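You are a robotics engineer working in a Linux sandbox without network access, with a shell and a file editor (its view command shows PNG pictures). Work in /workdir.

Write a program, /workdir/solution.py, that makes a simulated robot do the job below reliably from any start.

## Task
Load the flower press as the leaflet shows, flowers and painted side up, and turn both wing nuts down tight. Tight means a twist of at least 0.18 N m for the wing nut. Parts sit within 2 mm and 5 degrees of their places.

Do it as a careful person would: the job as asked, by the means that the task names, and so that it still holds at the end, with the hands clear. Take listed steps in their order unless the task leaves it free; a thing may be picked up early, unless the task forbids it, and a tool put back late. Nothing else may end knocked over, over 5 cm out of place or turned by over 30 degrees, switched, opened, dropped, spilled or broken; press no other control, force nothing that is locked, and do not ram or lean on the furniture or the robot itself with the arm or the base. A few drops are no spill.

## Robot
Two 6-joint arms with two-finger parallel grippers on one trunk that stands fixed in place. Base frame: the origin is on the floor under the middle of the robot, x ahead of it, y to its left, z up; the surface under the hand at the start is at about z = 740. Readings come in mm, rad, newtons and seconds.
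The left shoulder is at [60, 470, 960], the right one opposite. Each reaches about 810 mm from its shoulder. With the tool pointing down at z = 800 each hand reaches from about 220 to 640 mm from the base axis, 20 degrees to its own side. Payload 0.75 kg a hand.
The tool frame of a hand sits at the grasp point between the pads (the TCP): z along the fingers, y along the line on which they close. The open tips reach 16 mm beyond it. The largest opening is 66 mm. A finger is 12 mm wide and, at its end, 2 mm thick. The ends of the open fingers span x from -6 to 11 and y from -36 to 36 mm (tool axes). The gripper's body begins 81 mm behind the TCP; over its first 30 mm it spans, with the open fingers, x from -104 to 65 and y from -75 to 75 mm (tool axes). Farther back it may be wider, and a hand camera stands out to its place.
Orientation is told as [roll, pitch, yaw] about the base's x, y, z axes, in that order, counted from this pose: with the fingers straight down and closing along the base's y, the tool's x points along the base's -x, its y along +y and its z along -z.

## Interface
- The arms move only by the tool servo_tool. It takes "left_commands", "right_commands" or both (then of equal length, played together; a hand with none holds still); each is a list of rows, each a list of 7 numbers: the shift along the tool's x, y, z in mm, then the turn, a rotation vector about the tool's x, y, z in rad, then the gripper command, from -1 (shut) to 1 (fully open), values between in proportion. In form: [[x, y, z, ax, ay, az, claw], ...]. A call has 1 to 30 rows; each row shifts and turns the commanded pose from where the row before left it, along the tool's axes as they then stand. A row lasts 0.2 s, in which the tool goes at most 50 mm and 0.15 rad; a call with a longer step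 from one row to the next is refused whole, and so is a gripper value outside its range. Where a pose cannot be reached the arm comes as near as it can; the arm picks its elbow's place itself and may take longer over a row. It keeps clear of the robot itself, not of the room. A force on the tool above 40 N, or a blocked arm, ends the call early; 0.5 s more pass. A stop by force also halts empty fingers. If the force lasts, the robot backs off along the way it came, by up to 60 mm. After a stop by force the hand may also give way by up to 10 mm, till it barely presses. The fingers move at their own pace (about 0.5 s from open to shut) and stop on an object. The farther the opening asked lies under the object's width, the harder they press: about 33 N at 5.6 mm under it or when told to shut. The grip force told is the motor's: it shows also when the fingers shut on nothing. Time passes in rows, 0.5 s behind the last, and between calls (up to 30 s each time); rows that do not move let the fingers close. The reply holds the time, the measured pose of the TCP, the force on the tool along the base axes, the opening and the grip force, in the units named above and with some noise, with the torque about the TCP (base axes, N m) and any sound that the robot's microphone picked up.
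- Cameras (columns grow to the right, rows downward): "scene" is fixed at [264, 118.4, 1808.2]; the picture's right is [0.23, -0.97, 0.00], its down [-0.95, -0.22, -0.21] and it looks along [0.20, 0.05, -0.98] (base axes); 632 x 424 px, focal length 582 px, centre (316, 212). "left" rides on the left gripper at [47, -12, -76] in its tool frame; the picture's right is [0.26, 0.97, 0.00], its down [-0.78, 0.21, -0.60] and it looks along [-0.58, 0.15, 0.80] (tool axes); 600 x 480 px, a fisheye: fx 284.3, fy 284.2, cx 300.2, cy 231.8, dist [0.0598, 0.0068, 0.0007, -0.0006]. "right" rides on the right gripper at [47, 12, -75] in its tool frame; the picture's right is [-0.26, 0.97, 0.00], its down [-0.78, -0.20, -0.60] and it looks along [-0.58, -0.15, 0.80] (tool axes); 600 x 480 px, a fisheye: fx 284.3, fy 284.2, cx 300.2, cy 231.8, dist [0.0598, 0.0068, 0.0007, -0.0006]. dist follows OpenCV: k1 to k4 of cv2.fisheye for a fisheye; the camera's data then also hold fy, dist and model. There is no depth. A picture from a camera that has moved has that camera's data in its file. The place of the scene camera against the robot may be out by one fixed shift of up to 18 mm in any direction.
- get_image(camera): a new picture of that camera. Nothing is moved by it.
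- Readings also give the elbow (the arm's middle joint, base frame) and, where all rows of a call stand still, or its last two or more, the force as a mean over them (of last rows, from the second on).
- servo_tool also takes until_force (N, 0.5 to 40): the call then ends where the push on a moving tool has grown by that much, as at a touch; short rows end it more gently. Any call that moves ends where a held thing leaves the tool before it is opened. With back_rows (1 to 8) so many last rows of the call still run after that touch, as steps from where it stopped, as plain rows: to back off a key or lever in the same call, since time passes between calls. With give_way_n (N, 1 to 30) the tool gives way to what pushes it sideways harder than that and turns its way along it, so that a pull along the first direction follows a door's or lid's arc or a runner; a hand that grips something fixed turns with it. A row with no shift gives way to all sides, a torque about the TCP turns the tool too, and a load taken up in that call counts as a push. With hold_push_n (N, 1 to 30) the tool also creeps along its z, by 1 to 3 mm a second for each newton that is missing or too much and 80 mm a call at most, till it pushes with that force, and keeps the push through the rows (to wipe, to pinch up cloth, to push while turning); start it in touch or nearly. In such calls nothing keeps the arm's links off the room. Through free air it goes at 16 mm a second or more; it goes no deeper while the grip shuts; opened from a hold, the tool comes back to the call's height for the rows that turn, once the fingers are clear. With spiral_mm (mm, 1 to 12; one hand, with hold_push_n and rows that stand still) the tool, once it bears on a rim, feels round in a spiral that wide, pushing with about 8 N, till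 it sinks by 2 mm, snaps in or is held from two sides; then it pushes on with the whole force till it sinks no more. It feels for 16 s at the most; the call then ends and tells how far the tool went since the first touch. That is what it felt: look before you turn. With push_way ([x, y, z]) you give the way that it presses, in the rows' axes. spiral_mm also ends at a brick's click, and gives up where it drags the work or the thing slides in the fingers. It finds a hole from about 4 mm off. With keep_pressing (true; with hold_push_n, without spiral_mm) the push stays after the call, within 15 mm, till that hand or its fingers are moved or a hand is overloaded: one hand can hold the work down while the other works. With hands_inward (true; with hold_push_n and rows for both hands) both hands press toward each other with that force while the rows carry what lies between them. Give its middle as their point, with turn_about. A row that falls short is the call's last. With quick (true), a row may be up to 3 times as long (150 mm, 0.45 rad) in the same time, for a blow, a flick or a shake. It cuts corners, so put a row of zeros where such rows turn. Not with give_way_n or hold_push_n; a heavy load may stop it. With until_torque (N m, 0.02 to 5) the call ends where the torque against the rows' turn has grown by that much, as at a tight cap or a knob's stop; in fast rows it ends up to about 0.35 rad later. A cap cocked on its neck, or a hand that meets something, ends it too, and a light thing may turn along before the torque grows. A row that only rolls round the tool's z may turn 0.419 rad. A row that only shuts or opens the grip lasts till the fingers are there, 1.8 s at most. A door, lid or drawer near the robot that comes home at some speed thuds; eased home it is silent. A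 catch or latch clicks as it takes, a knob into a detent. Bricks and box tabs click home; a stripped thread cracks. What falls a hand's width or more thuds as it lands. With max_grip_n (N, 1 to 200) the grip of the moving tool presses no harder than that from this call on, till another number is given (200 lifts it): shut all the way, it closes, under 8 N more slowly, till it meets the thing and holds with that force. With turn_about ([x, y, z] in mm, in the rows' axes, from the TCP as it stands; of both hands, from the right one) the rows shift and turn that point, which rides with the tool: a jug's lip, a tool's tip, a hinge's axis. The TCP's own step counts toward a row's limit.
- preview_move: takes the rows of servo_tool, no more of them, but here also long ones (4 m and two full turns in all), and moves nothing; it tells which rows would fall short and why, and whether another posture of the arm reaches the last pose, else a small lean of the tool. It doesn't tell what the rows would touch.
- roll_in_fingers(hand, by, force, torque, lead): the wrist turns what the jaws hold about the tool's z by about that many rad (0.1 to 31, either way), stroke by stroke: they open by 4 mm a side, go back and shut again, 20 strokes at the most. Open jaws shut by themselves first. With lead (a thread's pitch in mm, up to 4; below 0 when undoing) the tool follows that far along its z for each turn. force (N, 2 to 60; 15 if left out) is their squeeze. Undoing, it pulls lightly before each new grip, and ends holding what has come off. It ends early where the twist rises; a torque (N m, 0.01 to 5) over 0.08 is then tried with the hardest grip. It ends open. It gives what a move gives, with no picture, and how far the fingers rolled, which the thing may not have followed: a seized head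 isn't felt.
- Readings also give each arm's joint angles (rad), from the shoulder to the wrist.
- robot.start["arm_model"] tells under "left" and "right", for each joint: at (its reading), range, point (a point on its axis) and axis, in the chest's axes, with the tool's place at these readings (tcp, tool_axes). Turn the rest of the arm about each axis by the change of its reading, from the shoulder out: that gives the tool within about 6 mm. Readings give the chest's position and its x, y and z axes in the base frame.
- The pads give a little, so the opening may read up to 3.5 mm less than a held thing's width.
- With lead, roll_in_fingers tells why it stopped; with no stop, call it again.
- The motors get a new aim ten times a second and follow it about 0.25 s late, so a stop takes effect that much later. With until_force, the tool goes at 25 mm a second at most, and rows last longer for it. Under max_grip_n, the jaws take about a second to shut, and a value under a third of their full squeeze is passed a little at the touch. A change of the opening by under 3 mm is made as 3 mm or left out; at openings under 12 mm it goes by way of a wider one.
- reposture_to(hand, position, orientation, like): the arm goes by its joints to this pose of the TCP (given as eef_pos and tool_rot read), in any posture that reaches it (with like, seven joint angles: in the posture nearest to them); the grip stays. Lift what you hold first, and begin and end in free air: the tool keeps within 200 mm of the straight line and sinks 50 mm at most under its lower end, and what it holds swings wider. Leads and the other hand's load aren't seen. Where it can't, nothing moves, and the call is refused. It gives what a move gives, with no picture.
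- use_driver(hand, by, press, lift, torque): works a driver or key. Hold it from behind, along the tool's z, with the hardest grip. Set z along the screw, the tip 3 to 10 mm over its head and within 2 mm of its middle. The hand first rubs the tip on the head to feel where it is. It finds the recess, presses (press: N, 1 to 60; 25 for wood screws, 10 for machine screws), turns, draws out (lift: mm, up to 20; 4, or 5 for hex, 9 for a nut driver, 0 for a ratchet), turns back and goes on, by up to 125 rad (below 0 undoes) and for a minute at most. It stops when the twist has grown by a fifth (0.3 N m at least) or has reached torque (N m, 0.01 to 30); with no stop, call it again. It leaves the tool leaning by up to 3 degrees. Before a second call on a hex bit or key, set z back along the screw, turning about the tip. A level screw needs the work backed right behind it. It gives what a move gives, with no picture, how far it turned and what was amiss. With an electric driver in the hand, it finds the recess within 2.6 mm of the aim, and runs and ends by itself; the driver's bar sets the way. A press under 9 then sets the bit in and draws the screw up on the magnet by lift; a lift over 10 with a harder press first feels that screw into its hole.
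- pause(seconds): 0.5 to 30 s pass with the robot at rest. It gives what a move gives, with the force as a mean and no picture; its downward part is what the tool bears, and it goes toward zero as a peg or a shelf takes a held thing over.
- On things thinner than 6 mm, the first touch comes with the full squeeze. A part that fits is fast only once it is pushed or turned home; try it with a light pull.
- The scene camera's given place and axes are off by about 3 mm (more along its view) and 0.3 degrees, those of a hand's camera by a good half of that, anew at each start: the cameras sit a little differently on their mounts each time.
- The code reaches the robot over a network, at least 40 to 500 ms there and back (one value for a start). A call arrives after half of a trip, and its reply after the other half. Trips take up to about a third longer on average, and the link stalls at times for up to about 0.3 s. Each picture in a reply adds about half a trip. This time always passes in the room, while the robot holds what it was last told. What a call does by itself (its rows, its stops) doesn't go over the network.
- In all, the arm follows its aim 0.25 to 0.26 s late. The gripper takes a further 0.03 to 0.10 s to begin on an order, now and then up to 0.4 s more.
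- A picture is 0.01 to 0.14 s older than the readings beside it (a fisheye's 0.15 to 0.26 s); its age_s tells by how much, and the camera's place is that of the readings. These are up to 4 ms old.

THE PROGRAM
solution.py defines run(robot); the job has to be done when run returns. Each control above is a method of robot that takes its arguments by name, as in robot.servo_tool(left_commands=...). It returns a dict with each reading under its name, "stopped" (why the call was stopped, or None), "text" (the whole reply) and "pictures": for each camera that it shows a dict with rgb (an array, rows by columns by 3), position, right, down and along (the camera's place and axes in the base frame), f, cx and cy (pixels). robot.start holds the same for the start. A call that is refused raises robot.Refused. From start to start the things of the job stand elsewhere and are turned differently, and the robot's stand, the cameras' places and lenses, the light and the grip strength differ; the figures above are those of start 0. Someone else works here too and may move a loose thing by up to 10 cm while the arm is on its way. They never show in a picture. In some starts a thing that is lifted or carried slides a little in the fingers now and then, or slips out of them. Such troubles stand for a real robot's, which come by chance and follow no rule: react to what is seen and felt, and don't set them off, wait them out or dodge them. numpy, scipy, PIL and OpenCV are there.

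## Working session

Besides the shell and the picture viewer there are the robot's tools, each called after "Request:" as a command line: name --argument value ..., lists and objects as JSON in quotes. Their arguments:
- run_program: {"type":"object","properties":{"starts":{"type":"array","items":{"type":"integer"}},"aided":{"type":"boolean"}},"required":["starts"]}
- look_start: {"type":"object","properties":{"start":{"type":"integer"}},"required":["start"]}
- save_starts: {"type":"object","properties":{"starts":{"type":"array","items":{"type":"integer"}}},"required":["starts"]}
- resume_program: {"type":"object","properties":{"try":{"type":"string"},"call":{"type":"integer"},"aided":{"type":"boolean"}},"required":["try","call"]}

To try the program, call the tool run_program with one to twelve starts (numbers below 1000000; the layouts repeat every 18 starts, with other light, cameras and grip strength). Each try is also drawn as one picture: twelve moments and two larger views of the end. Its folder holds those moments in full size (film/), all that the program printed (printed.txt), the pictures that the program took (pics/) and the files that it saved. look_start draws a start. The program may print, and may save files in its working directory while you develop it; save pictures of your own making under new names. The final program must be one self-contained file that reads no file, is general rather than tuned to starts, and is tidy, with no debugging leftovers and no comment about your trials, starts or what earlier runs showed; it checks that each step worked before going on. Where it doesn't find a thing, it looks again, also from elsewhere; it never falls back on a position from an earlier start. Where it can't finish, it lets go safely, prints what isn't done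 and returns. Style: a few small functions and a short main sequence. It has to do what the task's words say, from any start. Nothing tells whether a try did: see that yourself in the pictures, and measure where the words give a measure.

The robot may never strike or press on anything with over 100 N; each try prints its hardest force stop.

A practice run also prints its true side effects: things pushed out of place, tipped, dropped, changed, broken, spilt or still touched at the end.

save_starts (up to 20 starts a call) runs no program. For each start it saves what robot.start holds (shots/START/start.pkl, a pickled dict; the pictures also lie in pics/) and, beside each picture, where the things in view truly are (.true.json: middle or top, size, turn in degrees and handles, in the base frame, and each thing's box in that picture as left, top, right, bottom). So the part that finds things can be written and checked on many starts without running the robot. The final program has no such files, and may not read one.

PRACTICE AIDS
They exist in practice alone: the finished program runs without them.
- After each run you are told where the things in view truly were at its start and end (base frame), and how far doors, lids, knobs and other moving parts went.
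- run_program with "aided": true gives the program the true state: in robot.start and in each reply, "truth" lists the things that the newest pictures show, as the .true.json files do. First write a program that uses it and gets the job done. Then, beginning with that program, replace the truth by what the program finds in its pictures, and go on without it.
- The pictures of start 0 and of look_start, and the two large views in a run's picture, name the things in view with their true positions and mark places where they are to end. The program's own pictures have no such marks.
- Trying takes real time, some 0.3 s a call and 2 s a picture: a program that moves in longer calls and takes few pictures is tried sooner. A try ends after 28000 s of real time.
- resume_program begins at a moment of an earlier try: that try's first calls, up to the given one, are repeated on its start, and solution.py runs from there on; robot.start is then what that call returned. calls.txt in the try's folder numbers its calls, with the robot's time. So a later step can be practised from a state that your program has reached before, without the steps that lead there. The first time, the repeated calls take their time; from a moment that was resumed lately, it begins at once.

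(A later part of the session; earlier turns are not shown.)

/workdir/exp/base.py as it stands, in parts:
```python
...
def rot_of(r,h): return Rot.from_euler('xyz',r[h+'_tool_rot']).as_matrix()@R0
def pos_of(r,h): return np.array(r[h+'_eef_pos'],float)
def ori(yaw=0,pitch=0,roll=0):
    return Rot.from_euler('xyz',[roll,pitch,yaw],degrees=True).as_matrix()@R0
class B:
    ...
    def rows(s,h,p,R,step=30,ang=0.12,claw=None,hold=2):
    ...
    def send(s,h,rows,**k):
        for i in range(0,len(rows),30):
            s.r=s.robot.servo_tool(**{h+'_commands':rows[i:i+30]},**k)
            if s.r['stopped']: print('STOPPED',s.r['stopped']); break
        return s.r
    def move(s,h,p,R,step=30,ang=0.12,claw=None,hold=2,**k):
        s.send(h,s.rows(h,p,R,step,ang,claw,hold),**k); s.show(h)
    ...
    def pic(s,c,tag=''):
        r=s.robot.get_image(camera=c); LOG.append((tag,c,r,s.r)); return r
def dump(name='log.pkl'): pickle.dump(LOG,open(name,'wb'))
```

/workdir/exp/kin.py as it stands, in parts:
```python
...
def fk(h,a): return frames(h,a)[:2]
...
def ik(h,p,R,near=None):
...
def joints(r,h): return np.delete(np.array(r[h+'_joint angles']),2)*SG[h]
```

```bash
cd /workdir && cat > a4.py <<'E'
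import pickle,sys
sys.path.insert(0,'exp')
from kin import *
from base import *
np.set_printoptions(precision=1,suppress=True,linewidth=200)
D=pickle.load(open('runs/004_start7/fr.pkl','rb'))
a0=D[0][2];p0=fk('left',a0)[0]
for i,(tag,h,a,r) in enumerate(D):
    if tag[0]=='j': j=int(tag[1])
    if i>4 and j in(4,) :
        q=ik(h,pos_of(r,h),rot_of(r,h))
        print(tag,r['time'],(a-a0)[j]*1e3,(joints(r,h)-a0)*1e3,(q-a0)*1e3,pos_of(r,h)-p0)
E
python3 a4.py; grep -n "" runs/004_start7/calls.txt | tail -2
```

```text
j4 away 134.7 -149.99999999999991 [  -1.7   11.2   -2.7    7.  -150.2   -4.7] [  -2.1   10.2   -2.9    7.  -150.8   -5.3] [ 19.3 -23.   -2. ]
j4 come 1 135.7 0.0 [ -1.7  11.2  -2.7   5.  -10.2  -4.7] [-2.2 10.8 -3.5  5.6 -9.  -6.5] [ 1.2 -1.5 -4.2]
wait 137.7 0.0 [-3.7  9.2 -0.7  5.  -7.2 -4.7] [-3.1 10.1 -0.4  7.6 -7.6 -8.2] [ 0.4 -0.6 -4.7]
wait 139.8 0.0 [-3.7  9.2  1.3  5.  -7.2 -4.7] [-2.8  9.6  0.5  5.9 -6.7 -7.2] [ 0.  -0.4 -4.7]
j4 back 140.6 -6.000000000000005 [-3.7  9.2  1.3  5.  -5.2 -4.7] [-3.7  8.7  1.7  6.6 -6.3 -6.5] [-0.5 -0.3 -4.6]
j4 back 141.3 -12.00000000000001 [-3.7  9.2 -0.7  5.  -3.2 -4.7] [-3.9  8.7  1.   6.6 -5.6 -6.6] [-0.5 -0.4 -4.4]
j4 back 142.1 -18.000000000000014 [-3.7  9.2 -0.7  5.  -8.2 -4.7] [ -3.4   8.9  -0.4   5.6 -10.1  -5.7] [ 0.4 -1.4 -4.1]
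j4 back 142.9 -24.00000000000002 [ -3.7   9.2  -0.7   5.  -17.2  -4.7] [ -2.8   8.7  -0.4   4.3 -19.3  -4.5] [ 1.6 -2.8 -4. ]
j4 back 143.7 -30.00000000000003 [ -3.7   9.2  -0.7   5.  -19.2  -4.7] [ -2.8   9.   -1.3   4.3 -18.7  -4.5] [ 1.7 -2.9 -3.9]
j4 back 144.4 -36.00000000000003 [ -3.7   9.2  -0.7   5.  -28.2  -4.7] [ -2.9   8.5  -1.1   6.1 -27.5  -7.4] [ 3.  -4.1 -3.7]
j4 back 145.2 -42.000000000000036 [ -1.7   9.2  -0.7   5.  -36.2  -3.7] [ -2.    8.5  -0.9   6.2 -36.9  -4.4] [ 4.5 -5.2 -3.7]
j4 back 146.0 -48.00000000000004 [ -1.7   9.2  -2.7   5.  -36.2  -3.7] [ -2.    8.6  -1.9   6.3 -36.   -6.5] [ 4.6 -5.3 -3.5]
j4 back 146.8 -54.00000000000005 [ -1.7   7.2  -2.7   5.  -45.2  -3.7] [ -2.3   8.2  -2.4   7.3 -45.   -7.1] [ 5.9 -6.8 -3.1]
j4 back 147.6 -60.00000000000006 [ -1.7   7.2  -2.7   5.  -57.2  -3.7] [ -1.1   8.7  -2.8   4.6 -57.4  -3.4] [ 7.6 -8.7 -3.1]
j4 back 148.3 -66.00000000000006 [ -1.7   7.2  -2.7   5.  -57.2  -3.7] [ -0.9   9.2  -4.    4.6 -56.6  -3.2] [ 7.8 -8.8 -3. ]
j4 back 149.1 -72.00000000000006 [ -1.7   7.2  -3.7   5.  -57.2  -3.7] [ -0.8   8.2  -3.    4.  -58.8  -3.9] [ 7.9 -9.  -2.8]
j4 away 150.1 149.99999999999991 [ -1.7   7.2  -7.7   7.  153.8  -3.7] [ -0.8   8.8  -8.6   6.1 152.9  -4.1] [-17.6  22.4   0.5]
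j4 come -1 151.1 0.0 [ -1.7   7.2 -12.7   5.   19.8  -3.7] [ -0.9   7.8 -12.7   5.5  18.9  -5. ] [ 0.2  0.7 -0.2]
wait 153.1 0.0 [ -1.7   9.2 -14.7   5.   17.8  -3.7] [ -1.1   8.6 -14.4   6.6  16.4  -5.7] [ 0.9 -0.  -0.1]
wait 155.2 0.0 [ -1.7   9.2 -14.7   5.   15.8  -3.7] [ -0.4   8.4 -14.9   5.3  15.5  -4.4] [ 1.2 -0.2  0.1]
j4 back 156.0 6.000000000000005 [  0.3   9.2 -14.7   5.   12.8  -3.7] [ -0.2   8.5 -15.4   4.9  12.3  -4.1] [ 1.7 -0.8  0.2]
j4 back 156.8 12.00000000000001 [  0.3   9.2 -14.7   5.   12.8  -3.7] [ -0.8   9.1 -15.    6.2  12.9  -5.3] [ 1.5 -0.6 -0.2]
j4 back 157.5 18.000000000000014 [  0.3   9.2 -12.7   5.   24.8  -3.7] [ -0.3  10.6 -16.4   6.3  26.9  -4.6] [ 0.1  1.5 -0.5]
j4 back 158.3 24.00000000000002 [  0.3   9.2 -10.7   5.   24.8  -3.7] [ -0.4   9.2 -12.9   6.3  24.8  -4.8] [-0.3  1.9 -0.8]
j4 back 159.1 30.00000000000003 [ 0.3  7.2 -9.7  5.  36.8 -3.7] [-0.6  8.3 -8.5  7.2 34.9 -5.2] [-2.4  4.5 -1.5]
j4 back 159.9 36.00000000000003 [ 0.3  7.2 -9.7  5.  36.8 -3.7] [-0.3  8.7 -9.2  6.2 37.2 -4.4] [-2.6  4.7 -1.5]
j4 back 160.7 42.000000000000036 [ 0.3  7.2 -7.7  5.  38.8 -3.7] [-1.1  8.2 -8.2  7.6 38.3 -5.7] [-3.   5.  -1.5]
j4 back 161.4 48.00000000000004 [ 0.3  7.2 -7.7  5.  54.8 -3.7] [-0.8  8.3 -9.1  6.8 53.9 -4.7] [-4.8  7.2 -1.2]
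j4 back 162.2 54.00000000000005 [ 0.3  7.2 -7.7  5.  54.8 -3.7] [-0.8  7.3 -7.6  6.8 53.5 -4.8] [-5.   7.4 -1.1]
j4 back 163.0 60.00000000000006 [ 0.3  7.2 -7.7  5.  59.8 -3.7] [-0.3  8.3 -8.3  6.3 58.9 -3.9] [-5.5  8.2 -1.3]
j4 back 163.8 66.00000000000006 [ 0.3  7.2 -7.7  5.  60.8 -3.7] [-0.6  8.4 -8.4  6.5 62.4 -6.1] [-6.   8.7 -1.3]
j4 back 164.6 72.00000000000006 [ 0.3  7.2 -7.7  5.  74.8 -3.7] [-0.8  8.  -8.1  6.7 76.7 -4.8] [-7.9 10.9 -1. ]
196:196 194.8 s servo_tool
197:197 195.6 s servo_tool
```

```bash
cd /workdir && cat > exp/e3.py <<'E'
def run(robot):
    b=B(robot); h='left'; D=[]
    R=ori(0)
    def go(p,tag,hold=0,**k):
        b.send(h,b.rows(h,p,R,hold=hold,**k)); D.append((tag,h,np.array(p),b.r))
    def wait(tag,s):
        b.r=robot.pause(seconds=s); D.append((tag,h,b.cmd[h][0],b.r))
    p0=np.array([364,105,850.])
    go(p0,'start')
    for i in range(16): wait('wait',0.5)
    for i in range(4): wait('wait5',5)
    for i in range(8): go(p0,'zero')
    p=p0.copy()
    for i in range(30): p=p+[0,0,-0.5]; go(p,'down.5')
    for i in range(20): p=p+[0.4,0.4,0]; go(p,'tang')
    for i in range(20): p=p+[0.4,-0.4,0]; go(p,'rad')
    for i in range(6):
        go(p0+[0,0,40],'up'); go(p0,'rep',step=5); wait('repw',1)
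    pickle.dump(D,open('fr.pkl','wb'))
E
cat exp/base.py exp/kin.py exp/e3.py > solution.py
cat > a5.py <<'E'
import pickle,sys,glob
sys.path.insert(0,'exp')
from kin import *
from base import *
np.set_printoptions(precision=1,suppress=True,linewidth=200)
D=pickle.load(open(sorted(glob.glob('runs/*/fr.pkl'))[-1],'rb'))
p0=D[0][2];a0=ik('left',p0,ori(0))
for i,(tag,h,p,r) in enumerate(D):
    if tag=='up':continue
    print(tag,r['time'],p-p0,pos_of(r,h)-p0,np.round((ik(h,p,ori(0))-a0)*1e3)[[0,1,2,4]].astype(int),np.round((joints(r,h)-a0)*1e3).astype(int))
E
```

```text
(no output)
```

Request:
run_program --starts '[7]' --aided true

```text
start 7: the program ran to its end; ended at 130 s after 117 calls; force stops 0; side effects: none; picture: runs/005_start7/film.png
truly, at the start (base frame, mm): press base middle [364.0, 105.0, 771.0], turned 100.0 degrees; cardboard pad middle [504.0, 311.0, 756.0], turned -14.0 degrees; daisy blotter middle [560.0, -131.0, 755.0], turned 3.0 degrees; cardboard pad middle [567.0, -216.0, 756.0], turned 2.0 degrees; violet blotter middle [573.0, 556.0, 755.0], turned -14.0 degrees; cardboard pad middle [527.0, 393.0, 756.0], turned -15.0 degrees; fern blotter middle [553.0, -46.0, 755.0], turned 4.0 degrees; cardboard pad middle [550.0, 474.0, 756.0], turned -17.0 degrees; painted board middle [639.0, -344.0, 758.0], turned 157.0 degrees; washer middle [586.0, 172.0, 755.0], turned -73.0 degrees; washer middle [465.0, 165.0, 755.0], turned -70.0 degrees; wing nut middle [640.0, 124.0, 747.0], turned -178.0 degrees; wing nut middle [325.0, -41.0, 747.0], turned -149.0 degrees; washer rest middle [473.0, 144.0, 747.0], turned -70.0 degrees; washer rest middle [580.0, 193.0, 747.0], turned -73.0 degrees; drying rest middle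 [538.0, 433.0, 747.0], turned -106.0 degrees
truly, at the end (base frame, mm): press base middle [364.0, 105.0, 771.0], turned 100.0 degrees; cardboard pad middle [504.0, 311.0, 756.0], turned -14.0 degrees; daisy blotter middle [560.0, -131.0, 755.0], turned 3.0 degrees; cardboard pad middle [567.0, -216.0, 756.0], turned 2.0 degrees; violet blotter middle [573.0, 556.0, 755.0], turned -14.0 degrees; cardboard pad middle [527.0, 393.0, 756.0], turned -15.0 degrees; fern blotter middle [553.0, -46.0, 755.0], turned 4.0 degrees; cardboard pad middle [550.0, 474.0, 756.0], turned -17.0 degrees; painted board middle [639.0, -344.0, 758.0], turned 157.0 degrees; washer middle [586.0, 172.0, 755.0], turned -73.0 degrees; washer middle [465.0, 165.0, 755.0], turned -70.0 degrees; wing nut middle [640.0, 124.0, 747.0], turned -178.0 degrees; wing nut middle [325.0, -41.0, 747.0], turned -149.0 degrees; washer rest middle [473.0, 144.0, 747.0], turned -70.0 degrees; washer rest middle [580.0, 193.0, 747.0], turned -73.0 degrees; drying rest middle [563.0, -173.0, 747.0], turned -85.0 degrees
```

```bash
cd /workdir && python3 a5.py | tr -s ' '
```

```text
start 1.7 [0. 0. 0.] [3.1 0.5 6.5] [0 0 0 0] [ 5 -13 -2 0 4 3]
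wait 2.7 [0. 0. 0.] [3.3 0. 5.6] [0 0 0 0] [ 5 -11 0 0 -2 3]
wait 3.8 [0. 0. 0.] [3. 0.1 5.3] [0 0 0 0] [ 5 -11 2 0 -2 3]
wait 4.9 [0. 0. 0.] [2.7 0.4 5.1] [0 0 0 0] [ 5 -11 2 0 -2 3]
wait 6.0 [0. 0. 0.] [2.6 0.5 4.8] [0 0 0 0] [ 5 -11 3 0 -3 3]
wait 7.0 [0. 0. 0.] [2.3 0.4 4.5] [0 0 0 0] [ 3 -11 3 0 -3 3]
wait 8.1 [0. 0. 0.] [2.2 0.5 4.3] [0 0 0 0] [ 3 -11 3 0 -3 3]
wait 9.2 [0. 0. 0.] [2. 0.5 4. ] [0 0 0 0] [ 3 -11 3 0 -3 3]
wait 10.2 [0. 0. 0.] [2. 0.6 3.8] [0 0 0 0] [ 3 -10 5 0 -3 3]
wait 11.3 [0. 0. 0.] [1.9 0.6 3.6] [0 0 0 0] [ 3 -10 5 0 -3 3]
wait 12.4 [0. 0. 0.] [1.8 0.7 3.5] [0 0 0 0] [ 3 -10 5 0 -3 3]
wait 13.4 [0. 0. 0.] [1.7 0.7 3.3] [0 0 0 0] [ 3 -10 5 0 -3 3]
wait 14.5 [0. 0. 0.] [1.6 0.7 3.2] [0 0 0 0] [ 3 -10 5 0 -3 3]
wait 15.6 [0. 0. 0.] [1.5 0.7 3.1] [0 0 0 0] [ 3 -10 5 0 -3 3]
wait 16.7 [0. 0. 0.] [1.4 0.8 2.9] [0 0 0 0] [ 3 -10 5 0 -3 3]
wait 17.7 [0. 0. 0.] [1.4 0.8 2.8] [0 0 0 0] [ 3 -10 5 0 -3 3]
wait 18.8 [0. 0. 0.] [1.3 0.8 2.7] [0 0 0 0] [ 3 -8 5 0 -5 3]
wait5 24.4 [0. 0. 0.] [1.1 0.8 2. ] [0 0 0 0] [ 3 -8 7 0 -5 3]
wait5 29.9 [0. 0. 0.] [0.9 0.8 1.5] [0 0 0 0] [ 2 -6 7 0 -5 3]
wait5 35.5 [0. 0. 0.] [0.9 1. 1. ] [0 0 0 0] [ 2 -6 7 0 -5 3]
wait5 41.0 [0. 0. 0.] [0.8 1. 0.7] [0 0 0 0] [ 2 -6 7 0 -5 3]
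zero 41.8 [0. 0. 0.] [0.8 1. 0.7] [0 0 0 0] [ 2 -6 7 0 -5 3]
zero 42.6 [0. 0. 0.] [0.8 1. 0.6] [0 0 0 0] [ 2 -6 7 0 -5 3]
zero 43.4 [0. 0. 0.] [0.8 1. 0.6] [0 0 0 0] [ 2 -4 7 0 -5 3]
zero 44.2 [0. 0. 0.] [0.8 1.1 0.5] [0 0 0 0] [ 2 -4 7 0 -5 3]
zero 45.0 [0. 0. 0.] [0.6 1.1 0.3] [0 0 0 0] [ 2 -4 7 0 -5 3]
zero 45.7 [0. 0. 0.] [0.6 1.1 0.3] [0 0 0 0] [ 2 -4 7 0 -5 3]
zero 46.5 [0. 0. 0.] [0.6 1.2 0.2] [0 0 0 0] [ 2 -4 7 0 -5 3]
zero 47.3 [0. 0. 0.] [0.6 1.2 0.2] [0 0 0 0] [ 2 -4 7 0 -5 3]
down.5 48.1 [ 0. 0. -0.5] [0.6 1.2 0.2] [ 0 1 1 -1] [ 2 -4 7 0 -5 3]
down.5 48.8 [ 0. 0. -1.] [0.6 1. 0.2] [ 0 2 1 -3] [ 2 -4 7 0 -5 3]
down.5 49.6 [ 0. 0. -1.5] [0.7 0.9 0.3] [ 0 2 2 -4] [ 2 -4 7 0 -5 3]
down.5 50.4 [ 0. 0. -2.] [0.8 0.8 0.4] [ 0 3 2 -5] [ 2 -4 5 0 -5 3]
down.5 51.2 [ 0. 0. -2.5] [0.9 0.7 0.4] [ 0 4 3 -6] [ 2 -4 5 0 -5 3]
down.5 51.9 [ 0. 0. -3.] [1. 0.6 0.4] [ 0 5 3 -8] [ 2 -4 5 0 -5 3]
down.5 52.7 [ 0. 0. -3.5] [1. 0.6 0.4] [ 0 5 3 -9] [ 2 -4 5 0 -5 3]
down.5 53.5 [ 0. 0. -4.] [1.2 0.5 0.2] [ 0 6 4 -10] [ 2 -4 5 0 -7 2]
down.5 54.3 [ 0. 0. -4.5] [1.3 0.2 0.1] [ 0 7 4 -11] [ 2 -4 5 0 -9 2]
down.5 55.1 [ 0. 0. -5.] [1.2 0.2 0. ] [ 0 8 5 -13] [ 2 -3 5 0 -9 2]
down.5 55.8 [ 0. 0. -5.5] [ 1.4 -0.2 0.2] [ 0 9 5 -14] [ 2 -3 5 0 -10 2]
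down.5 56.6 [ 0. 0. -6.] [ 1.9 -0.7 0.1] [ 0 9 6 -15] [ 2 -3 5 0 -16 2]
down.5 57.4 [ 0. 0. -6.5] [ 1.8 -0.6 -0.1] [ 0 10 6 -16] [ 2 -3 7 0 -16 2]
down.5 58.2 [ 0. 0. -7.] [ 1.7 -0.6 -0.3] [ 0 11 7 -18] [ 2 -3 7 0 -16 2]
down.5 59.0 [ 0. 0. -7.5] [ 1.6 -0.4 -1.5] [ 0 12 7 -19] [ 2 -1 7 0 -16 2]
down.5 59.7 [ 0. 0. -8.] [ 1.5 -0.4 -1.8] [ 0 12 8 -20] [ 2 1 7 0 -16 2]
down.5 60.5 [ 0. 0. -8.5] [ 1.7 -0.6 -2. ] [ 0 13 8 -22] [ 2 1 7 0 -17 2]
down.5 61.3 [ 0. 0. -9.] [ 1.8 -0.4 -2.6] [ 0 14 9 -23] [ 2 3 7 0 -17 2]
down.5 62.1 [ 0. 0. -9.5] [ 2. -0.7 -2.9] [ 0 15 9 -24] [ 2 3 7 0 -19 2]
down.5 62.8 [ 0. 0. -10.] [ 2. -0.8 -4.5] [ 0 16 10 -25] [ 2 6 7 0 -23 2]
down.5 63.6 [ 0. 0. -10.5] [ 2. -0.8 -4.6] [ 0 16 10 -27] [ 2 6 7 0 -23 2]
down.5 64.4 [ 0. 0. -11.] [ 2.3 -1.2 -4.8] [ 0 17 10 -28] [ 2 6 7 0 -26 2]
down.5 65.2 [ 0. 0. -11.5] [ 2.2 -1.1 -5. ] [ 0 18 11 -29] [ 2 6 7 0 -26 2]
down.5 65.9 [ 0. 0. -12.] [ 2.3 -0.9 -5.1] [ 0 19 11 -30] [ 2 6 8 0 -26 2]
down.5 66.7 [ 0. 0. -12.5] [ 2. -0.6 -6.3] [ 0 20 12 -32] [ 2 10 8 0 -26 2]
down.5 67.5 [ 0. 0. -13.] [ 2.2 -0.9 -6.4] [ 0 21 12 -33] [ 2 10 8 0 -28 2]
down.5 68.3 [ 0. 0. -13.5] [ 2.2 -0.9 -6.6] [ 0 21 13 -34] [ 2 10 8 0 -28 2]
down.5 69.0 [ 0. 0. -14.] [ 2.2 -0.9 -6.7] [ 0 22 13 -35] [ 2 10 8 0 -28 2]
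down.5 69.8 [ 0. 0. -14.5] [ 2.2 -1.2 -8.1] [ 0 23 14 -36] [ 2 13 8 0 -31 2]
down.5 70.6 [ 0. 0. -15.] [ 2.5 -1.5 -8.3] [ 0 24 14 -38] [ 2 13 8 0 -33 2]
tang 71.4 [ 0.4 0.4 -15. ] [ 2.4 -1.5 -8.5] [ 1 24 14 -38] [ 2 13 8 0 -33 2]
tang 72.1 [ 0.8 0.8 -15. ] [ 2.4 -1.4 -8.6] [ 2 23 14 -38] [ 2 13 8 0 -33 2]
tang 72.9 [ 1.2 1.2 -15. ] [ 2.7 -1.3 -8.7] [ 4 23 15 -38] [ 2 13 8 0 -35 2]
tang 73.7 [ 1.6 1.6 -15. ] [ 2.7 -1.2 -8.9] [ 5 23 15 -38] [ 2 13 8 0 -35 2]
tang 74.5 [ 2. 2. -15.] [ 3. -0.8 -9. ] [ 6 23 15 -38] [ 3 13 10 0 -35 2]
tang 75.2 [ 2.4 2.4 -15. ] [ 3. -0.7 -9.2] [ 7 23 16 -38] [ 3 13 10 0 -35 2]
tang 76.0 [ 2.8 2.8 -15. ] [ 4.1 0.5 -9.2] [ 8 23 16 -39] [ 7 15 10 0 -35 5]
tang 76.8 [ 3.2 3.2 -15. ] [ 4.7 1.1 -9.5] [ 9 23 16 -39] [ 9 15 10 0 -35 5]
tang 77.6 [ 3.6 3.6 -15. ] [ 4.5 1.6 -10. ] [ 11 22 16 -39] [ 9 15 12 0 -35 7]
tang 78.3 [ 4. 4. -15.] [ 4.9 2.1 -10. ] [ 12 22 17 -39] [ 10 15 12 0 -35 7]
tang 79.1 [ 4.4 4.4 -15. ] [ 4.9 2.2 -10.2] [ 13 22 17 -39] [ 10 15 14 0 -37 9]
tang 79.9 [ 4.8 4.8 -15. ] [ 5.5 2.9 -10.5] [ 14 22 17 -39] [ 12 15 14 0 -37 10]
tang 80.7 [ 5.2 5.2 -15. ] [ 6.3 3.5 -10.6] [ 15 22 17 -39] [ 14 15 14 0 -37 12]
tang 81.5 [ 5.6 5.6 -15. ] [ 6.2 3.6 -10.8] [ 17 22 17 -39] [ 14 15 14 0 -37 12]
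tang 82.2 [ 6. 6. -15.] [ 6.7 4.4 -11.1] [ 18 22 18 -39] [ 16 15 15 0 -37 14]
tang 83.0 [ 6.4 6.4 -15. ] [ 7.2 5.1 -11. ] [ 19 22 18 -40] [ 17 15 15 0 -37 16]
tang 83.8 [ 6.8 6.8 -15. ] [ 7.2 5.3 -11.2] [ 20 21 18 -40] [ 17 15 15 0 -37 16]
tang 84.6 [ 7.2 7.2 -15. ] [ 8. 5.9 -11.6] [ 21 21 18 -40] [ 21 15 15 0 -37 17]
tang 85.4 [ 7.6 7.6 -15. ] [ 8.6 6.4 -11.4] [ 23 21 19 -40] [ 23 15 15 0 -37 19]
tang 86.1 [ 8. 8. -15.] [ 9.1 6.7 -11.5] [ 24 21 19 -40] [ 23 16 15 0 -38 23]
rad 86.9 [ 8.4 7.6 -15. ] [ 9.3 6.8 -11.5] [ 24 23 16 -39] [ 24 16 15 0 -38 23]
rad 87.7 [ 8.8 7.2 -15. ] [ 9.4 6.8 -11.5] [ 24 24 13 -37] [ 24 16 15 0 -38 23]
rad 88.5 [ 9.2 6.8 -15. ] [ 9.6 6.7 -11.5] [ 24 26 10 -36] [ 24 16 14 0 -38 23]
rad 89.2 [ 9.6 6.4 -15. ] [ 9.8 6.7 -11.5] [ 24 28 7 -34] [ 24 16 14 0 -38 23]
rad 90.0 [ 10. 6. -15.] [ 10.1 6.4 -11.4] [ 24 30 4 -33] [ 24 16 12 0 -37 23]
rad 90.8 [ 10.4 5.6 -15. ] [ 10.3 6.2 -11.2] [ 24 31 1 -32] [ 24 18 10 0 -37 23]
rad 91.6 [ 10.8 5.2 -15. ] [ 11.3 5.5 -11.2] [ 24 33 -3 -30] [ 26 22 3 0 -33 24]
rad 92.3 [ 11.2 4.8 -15. ] [ 11.6 5.3 -11.3] [ 24 35 -6 -29] [ 26 23 2 0 -31 24]
rad 93.1 [ 11.6 4.4 -15. ] [ 11.7 5.2 -11.2] [ 24 36 -9 -28] [ 26 23 0 0 -31 24]
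rad 93.9 [ 12. 4. -15.] [ 11.8 5. -11.4] [ 25 38 -12 -26] [ 26 25 -2 0 -31 24]
rad 94.7 [ 12.4 3.6 -15. ] [ 12.6 4.2 -11.6] [ 25 40 -15 -25] [ 26 29 -7 0 -28 24]
rad 95.5 [ 12.8 3.2 -15. ] [ 12.7 4. -11.5] [ 25 41 -18 -23] [ 26 29 -7 0 -28 24]
rad 96.2 [ 13.2 2.8 -15. ] [ 12.8 3.9 -11.7] [ 25 43 -21 -22] [ 26 30 -9 0 -28 24]
rad 97.0 [ 13.6 2.4 -15. ] [ 13.4 3. -12.2] [ 25 45 -24 -21] [ 26 34 -14 0 -26 24]
rad 97.8 [ 14. 2. -15.] [ 13.6 2.9 -12.5] [ 25 46 -27 -19] [ 26 34 -16 0 -26 24]
rad 98.6 [ 14.4 1.6 -15. ] [ 13.6 2.9 -12.2] [ 25 48 -30 -18] [ 26 34 -18 0 -24 24]
rad 99.3 [ 14.8 1.2 -15. ] [ 14.6 1.9 -11.3] [ 25 50 -33 -16] [ 26 36 -23 0 -21 24]
rad 100.1 [ 15.2 0.8 -15. ] [ 15.3 1.1 -11.5] [ 25 52 -37 -15] [ 26 39 -30 0 -17 24]
rad 100.9 [ 15.6 0.4 -15. ] [ 15.3 1.1 -11.3] [ 25 53 -40 -14] [ 26 41 -32 0 -16 24]
rad 101.7 [ 16. 0. -15.] [ 16.3 0.5 -10.1] [ 25 55 -43 -12] [ 26 41 -35 0 -12 24]
rep 104.8 [0. 0. 0.] [ 3.5 -1.3 8.7] [0 0 0 0] [ 3 -15 -7 0 5 3]
repw 106.4 [0. 0. 0.] [ 3.3 -1. 8. ] [0 0 0 0] [ 3 -13 -5 0 4 3]
rep 109.5 [0. 0. 0.] [ 3.6 -1.4 7.2] [0 0 0 0] [ 3 -11 -7 0 2 2]
repw 111.1 [0. 0. 0.] [ 3.3 -1.3 6.3] [0 0 0 0] [ 3 -10 -5 0 0 2]
rep 114.2 [0. 0. 0.] [ 3.8 -1.9 9.1] [0 0 0 0] [ 3 -13 -11 0 7 2]
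repw 115.8 [0. 0. 0.] [ 3.4 -1.7 7.5] [0 0 0 0] [ 3 -11 -9 0 7 2]
rep 119.0 [0. 0. 0.] [ 2.6 -1.6 8.5] [0 0 0 0] [ 2 -15 -5 0 4 0]
repw 120.5 [0. 0. 0.] [ 2.1 -1.4 7.4] [0 0 0 0] [ 2 -13 -4 0 4 0]
rep 123.7 [0. 0. 0.] [ 3.6 -2.8 7.2] [0 0 0 0] [ 2 -8 -11 0 4 0]
repw 125.3 [0. 0. 0.] [ 3.4 -2.5 6.7] [0 0 0 0] [ 2 -8 -11 0 4 0]
rep 128.4 [0. 0. 0.] [ 2.2 -2.2 8.1] [0 0 0 0] [ 0 -13 -5 0 4 0]
repw 130.0 [0. 0. 0.] [ 2. -2.1 7.4] [0 0 0 0] [ 0 -13 -4 0 2 0]
```

```bash
cd /workdir
cat > exp/e4.py <<'E'
def run(robot):
    b=B(robot); rng=np.random.default_rng(1)
    tr=robot.start['truth']
    for h,names in(('left',('violet blotter','cardboard pad')),('right',('daisy blotter','fern blotter'))):
        P=np.array([t['centre'] for t in tr if t['name'] in names and (h=='right' or t['centre'][1]>100)])
        c=P.mean(0); n=0
        o='left' if h=='right' else 'right'
        b.move(o,[300,-350 if o=='right' else 350,1000],ori(0))
        b.move(h,[c[0]-60,c[1],950],ori(0))
        while n<36:
            yaw=rng.uniform(-100,100);R=Rot.from_rotvec(np.r_[rng.normal(0,.22,2),0]).as_matrix()@ori(yaw)
            d=rng.uniform(110,230)
            aim=c+np.r_[rng.normal(0,25),rng.normal(0,60),0]
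            v=R@np.array([-.3,0,.95]); p=aim-v*d
            a=ik(h,p,R)
            if a is None or p[2]<850 or a[2]<0.45 or abs(a[5])>2.7 or abs(a[3])>1.2 or a[4]>2.05 or p[0]>600: continue
            b.move(h,p,R,step=45,ang=.145,hold=3); b.pic(h,'cal'); n+=1
            if n%6==0:
                for dd in ([0,25,0],[0,-25,0],[0,0,20]):
                    p=p+dd; b.move(h,p,R,hold=3); b.pic(h,'rel')
        b.move(h,[c[0]-60,c[1],950],ori(0))
    pickle.dump(robot.start,open('start.pkl','wb'))
    dump()
E
cat exp/base.py exp/kin.py exp/e4.py > solution.py
```

```text
(no output)
```

Request:
run_program --starts '[7,0]' --aided true

```text
start 7: the program ran to its end; ended at 296 s after 222 calls; force stops 0; side effects: none; picture: runs/006_start7/film.png
truly, at the start (base frame, mm): press base middle [364.0, 105.0, 771.0], turned 100.0 degrees; cardboard pad middle [504.0, 311.0, 756.0], turned -14.0 degrees; daisy blotter middle [560.0, -131.0, 755.0], turned 3.0 degrees; cardboard pad middle [567.0, -216.0, 756.0], turned 2.0 degrees; violet blotter middle [573.0, 556.0, 755.0], turned -14.0 degrees; cardboard pad middle [527.0, 393.0, 756.0], turned -15.0 degrees; fern blotter middle [553.0, -46.0, 755.0], turned 4.0 degrees; cardboard pad middle [550.0, 474.0, 756.0], turned -17.0 degrees; painted board middle [639.0, -344.0, 758.0], turned 157.0 degrees; washer middle [586.0, 172.0, 755.0], turned -73.0 degrees; washer middle [465.0, 165.0, 755.0], turned -70.0 degrees; wing nut middle [640.0, 124.0, 747.0], turned -178.0 degrees; wing nut middle [325.0, -41.0, 747.0], turned -149.0 degrees; washer rest middle [473.0, 144.0, 747.0], turned -70.0 degrees; washer rest middle [580.0, 193.0, 747.0], turned -73.0 degrees; drying rest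 middle [538.0, 433.0, 747.0], turned -106.0 degrees
truly, at the end (base frame, mm): press base middle [364.0, 105.0, 771.0], turned 100.0 degrees; cardboard pad middle [504.0, 311.0, 756.0], turned -14.0 degrees; daisy blotter middle [560.0, -131.0, 755.0], turned 3.0 degrees; cardboard pad middle [567.0, -216.0, 756.0], turned 2.0 degrees; violet blotter middle [573.0, 556.0, 755.0], turned -14.0 degrees; cardboard pad middle [527.0, 393.0, 756.0], turned -15.0 degrees; fern blotter middle [553.0, -46.0, 755.0], turned 4.0 degrees; cardboard pad middle [550.0, 474.0, 756.0], turned -17.0 degrees; painted board middle [639.0, -344.0, 758.0], turned 157.0 degrees; washer middle [586.0, 172.0, 755.0], turned -73.0 degrees; washer middle [465.0, 165.0, 755.0], turned -70.0 degrees; wing nut middle [640.0, 124.0, 747.0], turned -178.0 degrees; wing nut middle [325.0, -41.0, 747.0], turned -149.0 degrees; drying rest middle [563.0, -173.0, 747.0], turned -85.0 degrees; washer rest middle [473.0, 144.0, 747.0], turned -70.0 degrees; drying rest middle [538.0, 433.0, 747.0], turned -106.0 degrees
 cmd [497.6 -21.1 912.7] err [-5.2 -4.7 -3.2] [-0.07  0.34  0.22] F [-7.8, -6.6, -0.5] w 65.9 0.1
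t=246.2 right cmd [497.6 -46.1 912.7] err [ -4.6  -2.8 -20.2] [-1.19  1.78 -0.04] F [25.2, 25.3, 1.4] w 65.9 0.0
t=247.6 right cmd [497.6 -46.1 932.7] err [ -5.8  -3.8 -23.6] [-1.32  1.97  0.32] F [-2.0, -2.0, -6.7] w 65.9 0.1
t=251.1 right cmd [ 483.7 -124.   867.7] err [ -3.7  -5.2 -16.7] [-1.09  1.51 -0.15] F [13.7, 12.5, -3.4] w 65.9 0.0
t=253.6 right cmd [ 392.1 -157.7  912.7] err [ -0.5  -5.6 -10.9] [-0.7   0.8  -0.01] F [10.4, 11.4, -2.8] w 65.9 0.1
t=255.5 right cmd [445.5 -47.  959. ] err [-2.7 -2.1  2.8] [ 0.19  0.13 -0.09] F [-13.0, -15.1, -4.6] w 65.9 0.0
t=257.6 right cmd [ 503.4 -173.7  863.4] err [ -3.6  -0.1 -15.1] [-0.74  1.73  0.14] F [16.0, 9.1, -3.3] w 65.9 0.1
t=259.5 right cmd [ 414.1 -167.5  886.3] err [ -2.   -3.  -11.7] [-0.54  1.07  0.08] F [12.6, 11.0, -4.3] w 65.9 0.1
t=263.2 right cmd [ 503.5 -204.8  856.9] err [-4.7 -2.3  2.8] [ 0.45  0.18 -0.1 ] F [-14.2, -7.1, 0.6] w 65.9 0.0
t=264.7 right cmd [ 503.5 -179.8  856.9] err [-4.4 -4.2  2.6] [ 0.53  0.2  -0.03] F [-14.3, -8.7, 0.3] w 65.9 0.0
t=266.2 right cmd [ 503.5 -204.8  856.9] err [ -5.8  -2.9 -12.4] [-0.23  1.53 -0.04] F [13.4, 7.6, -2.2] w 65.9 0.0
t=267.6 right cmd [ 503.5 -204.8  876.9] err [-10.   -5.9 -18. ] [-0.53  2.27  0.2 ] F [-0.6, 0.2, -6.7] w 65.9 0.1
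t=269.5 right cmd [ 553.7 -274.9  964.7] err [-2.4 -1.6  0.3] [ 0.57  0.13 -0.02] F [-23.1, -7.4, -6.4] w 65.9 0.1
t=271.8 right cmd [ 462.  -107.   891.3] err [-1.6 -5.  -2.4] [-0.15  0.58 -0.2 ] F [7.0, 5.7, 3.3] w 65.9 0.0
t=276.7 right cmd [ 528.1 -125.   965.1] err [-4.  -3.2  1.6] [-0.02  0.1   0.72] F [-21.9, -15.4, -6.3] w 65.9 0.1
t=279.0 right cmd [ 524.2 -118.4  859.5] err [ 0.5 -2.   7.8] [ 0.84 -0.1  -0.26] F [4.3, 3.0, 4.6] w 65.9 0.0
t=283.5 right cmd [ 535.9 -293.1  943.9] err [ -6.2  -1.7 -18. ] [-0.21  2.45 -0.21] F [-1.0, -0.5, -7.5] w 65.9 0.1
t=288.4 right cmd [ 504.8 -183.8  911.7] err [-5.2 -3.8 -9.6] [-0.52  1.38  0.15] F [5.8, 3.2, -1.6] w 65.9 0.0
t=289.8 right cmd [ 504.8 -158.8  911.7] err [-6.8 -3.9  2.6] [0.2  0.08 0.11] F [-14.0, -9.4, -1.7] w 65.9 0.1
t=291.3 right cmd [ 504.8 -183.8  911.7] err [ -7.4  -1.4 -13.9] [-0.7   1.6  -0.05] F [17.4, 11.1, -2.0] w 65.9 0.1
t=292.8 right cmd [ 504.8 -183.8  931.7] err [ -8.4  -3.5 -18.5] [-0.8   2.13  0.12] F [-0.8, 0.3, -7.7] w 65.9 0.1
t=296.0 right cmd [496.5 -88.5 950. ] err [-4.  -4.  -1.4] [ 0.12  0.4  -0.29] F [6.1, 4.3, 2.1] w 65.9 0.0

start 0: the program ran to its end; ended at 300 s after 222 calls; force stops 0; side effects: none; picture: runs/006_start0/film.png
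truly, at the start (base frame, mm): press base middle [584.0, 164.0, 771.0], turned 34.0 degrees; cardboard pad middle [456.0, 318.0, 756.0], turned 6.0 degrees; daisy blotter middle [526.0, -84.0, 755.0], turned -1.0 degrees; cardboard pad middle [527.0, -169.0, 756.0], turned -2.0 degrees; violet blotter middle [437.0, 572.0, 755.0], turned 6.0 degrees; cardboard pad middle [450.0, 403.0, 756.0], turned 5.0 degrees; fern blotter middle [526.0, 1.0, 755.0], turned 0.0 degrees; cardboard pad middle [444.0, 488.0, 756.0], turned 3.0 degrees; painted board middle [408.0, -216.0, 754.0], turned 172.0 degrees; washer middle [438.0, 198.0, 755.0], turned -88.0 degrees; washer middle [343.0, 98.0, 755.0], turned -95.0 degrees; wing nut middle [428.0, 77.0, 747.0], turned 176.0 degrees; wing nut middle [306.0, -7.0, 747.0], turned 52.0 degrees; washer rest middle [341.0, 76.0, 747.0], turned -95.0 degrees; washer rest middle [437.0, 220.0, 747.0], turned -88.0 degrees; drying rest middle [527.0, -126.0, 747.0], turned -89.0 degrees
truly, at the end (base frame, mm): press base middle [584.0, 164.0, 771.0], turned 34.0 degrees; cardboard pad middle [456.0, 318.0, 756.0], turned 6.0 degrees; daisy blotter middle [526.0, -84.0, 755.0], turned -1.0 degrees; cardboard pad middle [527.0, -169.0, 756.0], turned -2.0 degrees; violet blotter middle [437.0, 572.0, 755.0], turned 6.0 degrees; cardboard pad middle [450.0, 403.0, 756.0], turned 5.0 degrees; fern blotter middle [526.0, 1.0, 755.0], turned 0.0 degrees; cardboard pad middle [444.0, 488.0, 756.0], turned 3.0 degrees; painted board middle [408.0, -216.0, 754.0], turned 172.0 degrees; washer middle [438.0, 198.0, 755.0], turned -88.0 degrees; washer middle [343.0, 98.0, 755.0], turned -95.0 degrees; wing nut middle [428.0, 77.0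, 747.0], turned 176.0 degrees; wing nut middle [306.0, -7.0, 747.0], turned 52.0 degrees; drying rest middle [527.0, -126.0, 747.0], turned -89.0 degrees; washer rest middle [341.0, 76.0, 747.0], turned -95.0 degrees; drying rest middle [447.0, 445.0, 747.0], turned -86.0 degrees
11.6   5.4] [ 0.22  0.   -0.08] F [-3.8, -5.4, 0.4] w 65.9 0.1
t=241.5 right cmd [415.   0. 959.] err [ -9.6 -10.4 -18.1] [-1.85  1.35 -0.29] F [17.7, 25.3, 2.9] w 65.9 0.1
t=243.0 right cmd [415.   0. 979.] err [ -9.8 -11.  -14. ] [-1.41  1.   -0.31] F [-5.0, -5.2, -6.7] w 65.9 0.1
t=245.3 right cmd [ 472.9 -126.7  863.4] err [-12.  -10.  -15.6] [-0.97  1.61  0.03] F [13.3, 10.7, -3.3] w 65.9 0.1
t=247.2 right cmd [ 383.6 -120.5  886.3] err [ -6.1 -11.6 -11.4] [-0.45  1.01 -0.13] F [10.7, 11.9, -4.5] w 65.9 0.1
t=250.9 right cmd [ 473.  -157.8  856.9] err [ -9.3 -11.7   4.5] [ 0.35  0.12 -0.14] F [-12.0, -6.7, 0.5] w 65.9 0.0
t=253.0 right cmd [ 523.2 -227.9  964.7] err [-7.9 -8.5  1.9] [0.57 0.13 0.1 ] F [-13.9, -5.3, -3.0] w 65.9 0.1
t=255.3 right cmd [431.5 -60.  891.3] err [-9.3 -9.8  6.6] [ 0.43  0.33 -0.07] F [-5.6, -6.9, 2.5] w 65.9 0.0
t=260.2 right cmd [497.6 -78.  965.1] err [ -9.3 -11.4   3.6] [ 0.34 -0.05  0.2 ] F [-18.6, -15.7, -5.9] w 65.9 0.0
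t=261.7 right cmd [497.6 -53.  965.1] err [ -7.3 -12.2   4.5] [0.39 0.07 0.03] F [-18.7, -18.4, -6.9] w 65.9 0.1
t=263.2 right cmd [497.6 -78.  965.1] err [ -8.7 -12.4 -16.7] [-1.23  1.61 -0.11] F [21.5, 19.8, 2.4] w 65.9 0.0
t=264.8 right cmd [497.6 -78.  985.1] err [ -7.3 -11.4  -6.7] [-0.35  0.7  -0.16] F [-9.4, -9.0, -6.6] w 65.9 0.1
t=267.1 right cmd [493.7 -71.4 859.5] err [ -5.6 -10.9   9.3] [ 0.4  -0.12 -0.16] F [2.4, 1.5, 5.3] w 65.9 0.0
t=271.5 right cmd [ 505.4 -246.1  943.9] err [ -9.7 -10.8 -14.6] [-0.41  2.12 -0.04] F [1.2, -0.5, -7.4] w 65.9 0.1
t=276.4 right cmd [ 474.3 -136.8  911.7] err [-12.3 -12.8  -2.7] [-0.24  0.75  0.02] F [-4.7, -4.3, -1.6] w 65.9 0.0
t=281.6 right cmd [457.9 -75.8 939.9] err [ -8.5 -13.3   4.3] [ 0.39 -0.06 -0.22] F [-11.6, -11.7, -3.5] w 65.9 0.0
t=285.9 right cmd [479.3  31.3 965.2] err [-14.5 -33.9  -1.5] [  6.77   8.56 -33.54] F [-10.4, -11.7, -1.0] w 65.9 0.1
t=291.4 right cmd [ 442.9 -187.1  892. ] err [-137.6   35.1  -19.1] [  5.47   8.79 -32.61] F [8.8, 11.7, -2.3] w 65.9 0.1
t=292.9 right cmd [ 442.9 -162.1  892. ] err [-121.3   30.    -5.6] [  7.29   8.2  -33.07] F [-7.6, -10.9, -0.5] w 65.9 0.0
t=294.4 right cmd [ 442.9 -187.1  892. ] err [-137.3   35.2  -20.2] [  5.53   8.82 -33.29] F [8.7, 11.2, -1.7] w 65.9 0.1
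t=295.9 right cmd [ 442.9 -187.1  912. ] err [-136.6   31.7  -23.8] [  5.38   8.92 -33.31] F [1.7, 2.0, -8.4] w 65.9 0.0
t=299.8 right cmd [466.  -41.5 950. ] err [-54.5  -8.8  -3.2] [  6.8    8.18 -32.86] F [-15.4, -15.7, -3.8] w 65.9 0.1
```

```bash
cd /workdir; ls runs; grep -c STOP runs/00[67]*/printed.txt
```

```text
002_start16
003_start7
004_start7
005_start7
006_start0
006_start7
runs/006_start0/printed.txt:0
runs/006_start7/printed.txt:0
```

```bash
cd /workdir && cat > a6.py <<'E'
import pickle,sys
std=('time','left_','right_','chest','left joints','right joints')
for d in ('006_start0','006_start7'):
  L=pickle.load(open(f'runs/{d}/log.pkl','rb'))
  for tag,c,r,pr in L:
    x=[l for l in pr['text'].split('\n') if not l.startswith(std)]
    if x: print(d,pr['time'],x,pr[c+'_joint angles'])
print(pr['text'])
E
python3 a6.py; grep -n "right" runs/006_start0/printed.txt | cut -c1-100 | awk 'NR%3==0' | head -20
```

```text
006_start0 285.9 ['right hand out of reach, approached as far as the arm can: row 18 (row 18: joint 6 at its end (1 is at the shoulder); short by 4.0 mm and 0.14 rad)'] [0.874, 0.688, 0.0, 0.911, -0.063, 1.121, -3.056]
time: 292.8
left_eef_pos: [300.1, 350.2, 998.4]
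left_tool_rot: [-0.014, -0.005, 0.003]
left_contact_force: [0.3, 0.8, 0.1]
left_mean force: [0.07, -0.39, -0.21]
left_torque: [0.01, 0.01, -0.01]
left_width: 65.9
left_grip_force: 0.1
left_joint angles: [0.456, -0.283, 0.0, 2.077, 0.01, 1.335, 0.454]
left_elbow: [35.8, 482.0, 1264.8]
right_eef_pos: [496.4, -187.3, 913.2]
right_tool_rot: [0.206, 0.107, -1.07]
right_contact_force: [-0.8, 0.3, -7.7]
right_mean force: [-0.68, 0.19, -7.82]
right_torque: [0.2, -0.22, -0.05]
right_width: 65.9
right_grip_force: 0.1
right_joint angles: [0.538, 0.482, 0.0, 1.396, 0.112, 1.054, 1.574]
right_elbow: [224.9, -371.9, 1198.3]
right joints allow a turn about the tool's z of: [1.396, -4.538]
chest position: [-0.1, 0.0, 960.0]
chest axes: [[1.0, 0.0, 0.0], [0.0, 1.0, 0.0], [0.0, 0.0, 1.0]]
60:t=164.6 right cmd [488.5 -57.4 877.9] err [-10.4 -11.3 -18.5] [-1.06  1.7   0.29] F [18.3, 17.2, 
63:t=173.7 right cmd [452.4 -55.9 958.6] err [ -8.1 -13.7  -4.9] [-0.28  0.78  0.14] F [-8.6, -11.3,
66:t=180.4 right cmd [521.6 -57.8 876. ] err [ -9.9 -13.7   4.8] [0.5  0.16 0.19] F [-18.6, -18.8, -
69:t=185.3 right cmd [ 520.4 -135.   869.9] err [-11.7 -10.7 -15.4] [-0.83  1.78  0.53] F [17.7, 11.
72:t=197.4 right cmd [428.8 -48.2 904.1] err [ -7.7 -13.9   4.8] [0.35 0.09 0.12] F [-8.8, -14.1, -2
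75:t=205.1 right cmd [499.3 -82.9 881.8] err [ -8.9 -11.9   3.2] [ 0.58 -0.05  0.13] F [-15.6, -12.5
78:t=210.3 right cmd [482.2 -97.1 858.1] err [-11.  -14.  -14.3] [-1.05  1.62  0.3 ] F [15.4, 10.7, 
81:t=216.8 right cmd [ 515.  -121.4  860.3] err [ -7.2 -12.1   6.6] [0.57 0.02 0.26] F [-3.4, -2.7, 
84:t=222.8 right cmd [ 462.7 -197.1  954.9] err [-10.1 -14.3   3. ] [ 0.57  0.46 -0.01] F [-10.0, -6
87:t=227.9 right cmd [457.1 -95.6 869.2] err [-10.9 -13.5   4.8] [0.16 0.31 0.13] F [-8.7, -9.8, 1.7
90:t=233.8 right cmd [453.2 -77.  867.7] err [ -9.3 -13.7 -15. ] [-1.01  1.23 -0.1 ] F [13.7, 15.2, 
93:t=239.9 right cmd [415.  25. 959.] err [ -8.3 -11.6   5.4] [ 0.22  0.   -0.08] F [-3.8, -5.4, 0.4
96:t=245.3 right cmd [ 472.9 -126.7  863.4] err [-12.  -10.  -15.6] [-0.97  1.61  0.03] F [13.3, 10.
99:t=253.0 right cmd [ 523.2 -227.9  964.7] err [-7.9 -8.5  1.9] [0.57 0.13 0.1 ] F [-13.9, -5.3, -3
102:t=261.7 right cmd [497.6 -53.  965.1] err [ -7.3 -12.2   4.5] [0.39 0.07 0.03] F [-18.7, -18.4, 
105:t=267.1 right cmd [493.7 -71.4 859.5] err [ -5.6 -10.9   9.3] [ 0.4  -0.12 -0.16] F [2.4, 1.5, 5
108:t=281.6 right cmd [457.9 -75.8 939.9] err [ -8.5 -13.3   4.3] [ 0.39 -0.06 -0.22] F [-11.6, -11.
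111:t=292.9 right cmd [ 442.9 -162.1  892. ] err [-121.3   30.    -5.6] [  7.29   8.2  -33.07] F [-7
114:t=299.8 right cmd [466.  -41.5 950. ] err [-54.5  -8.8  -3.2] [  6.8    8.18 -32.86] F [-15.4, -
```

```bash
cd /workdir && sed -n '1,3p;54,60p' runs/006_start0/printed.txt | cut -c1-110; echo; sed -n '1,2p;56,61p' runs/006_start7/printed.txt | cut -c1-110
```

```text
t=3.0 right cmd [ 300. -350. 1000.] err [-2.   1.3 -2.8] [ 0.12  0.69 -0.12] F [9.6, 6.3, 2.4] w 65.9 0.0
t=6.2 left cmd [386.8 445.2 950. ] err [-0.2 -1.8 -0.9] [-0.63  0.   -0.11] F [6.0, -0.6, 4.4] w 65.9 0.0
t=7.8 left cmd [417.8 430.7 968.7] err [-3.  -1.   0.2] [-0.85 -0.03  0.04] F [-11.7, 2.8, -4.3] w 65.9 0.1
t=152.1 left cmd [405.8 440.3 935. ] err [-0.  -5.1  1. ] [-1.01 -0.44  0.2 ] F [1.5, -1.0, 3.2] w 65.9 0.1
t=153.6 left cmd [405.8 415.3 935. ] err [-1.6 -0.6  0.5] [-0.76 -0.18  0.16] F [-11.0, 1.5, -2.6] w 65.9 0.0
t=155.1 left cmd [405.8 415.3 955. ] err [-2.5 -1.1 -8.9] [-0.72  1.22  0.14] F [-1.6, 0.9, -8.0] w 65.9 0.1
t=156.6 left cmd [386.8 445.2 950. ] err [-1.4 -4.6 -4.1] [-0.92  0.91  0.64] F [13.1, -1.5, 2.0] w 65.9 0.2
t=158.6 left cmd [ 300.  350. 1000.] err [ 0.4 -2.7 -3.4] [-0.29  0.4   0.52] F [5.3, -2.8, -3.1] w 65.9 0.2
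t=161.6 right cmd [466.  -41.5 950. ] err [ -8.6 -13.9   2.5] [ 0.4   0.11 -0.  ] F [-9.2, -10.5, -1.6] w 65.9
t=164.6 right cmd [488.5 -57.4 877.9] err [-10.4 -11.3 -18.5] [-1.06  1.7   0.29] F [18.3, 17.2, -2.0] w 65.9 

t=2.8 right cmd [ 300. -350. 1000.] err [ 1.7  1.1 -4. ] [ 0.    0.74 -0.11] F [10.5, 7.0, 2.7] w 65.9 0.1
t=5.7 left cmd [478.5 433.5 950. ] err [-3.7  0.2  2.5] [-0.4   0.29  0.12] F [-14.7, 0.3, -2.5] w 65.9 0.0
t=149.7 left cmd [454.5 453.1 985.3] err [ -3.1   1.2 -11. ] [-1.38  1.37  0.33] F [-0.5, -0.7, -7.7] w 65.9 0
t=152.0 left cmd [478.5 433.5 950. ] err [-5.3  0.4  0.3] [-1.2  -0.01  0.63] F [-13.9, 1.5, -2.2] w 65.9 0.0
t=154.3 left cmd [ 300.  350. 1000.] err [ 3.  -1.  -3.9] [-0.8   0.11  0.17] F [10.6, -3.7, 0.4] w 65.9 0.1
t=157.4 right cmd [496.5 -88.5 950. ] err [-4.2 -4.1  3.8] [ 0.23  0.23 -0.  ] F [-8.2, -7.4, 0.0] w 65.9 0.3
t=160.4 right cmd [ 519.  -104.4  877.9] err [ -5.9  -2.1 -18.9] [-0.95  1.74  0.4 ] F [12.8, 9.7, -2.9] w 65.
t=162.2 right cmd [480.6 -29.  959.3] err [ -4.1  -6.1 -18.4] [-1.07  1.47  0.27] F [-6.3, -7.6, -7.0] w 65.9 
```

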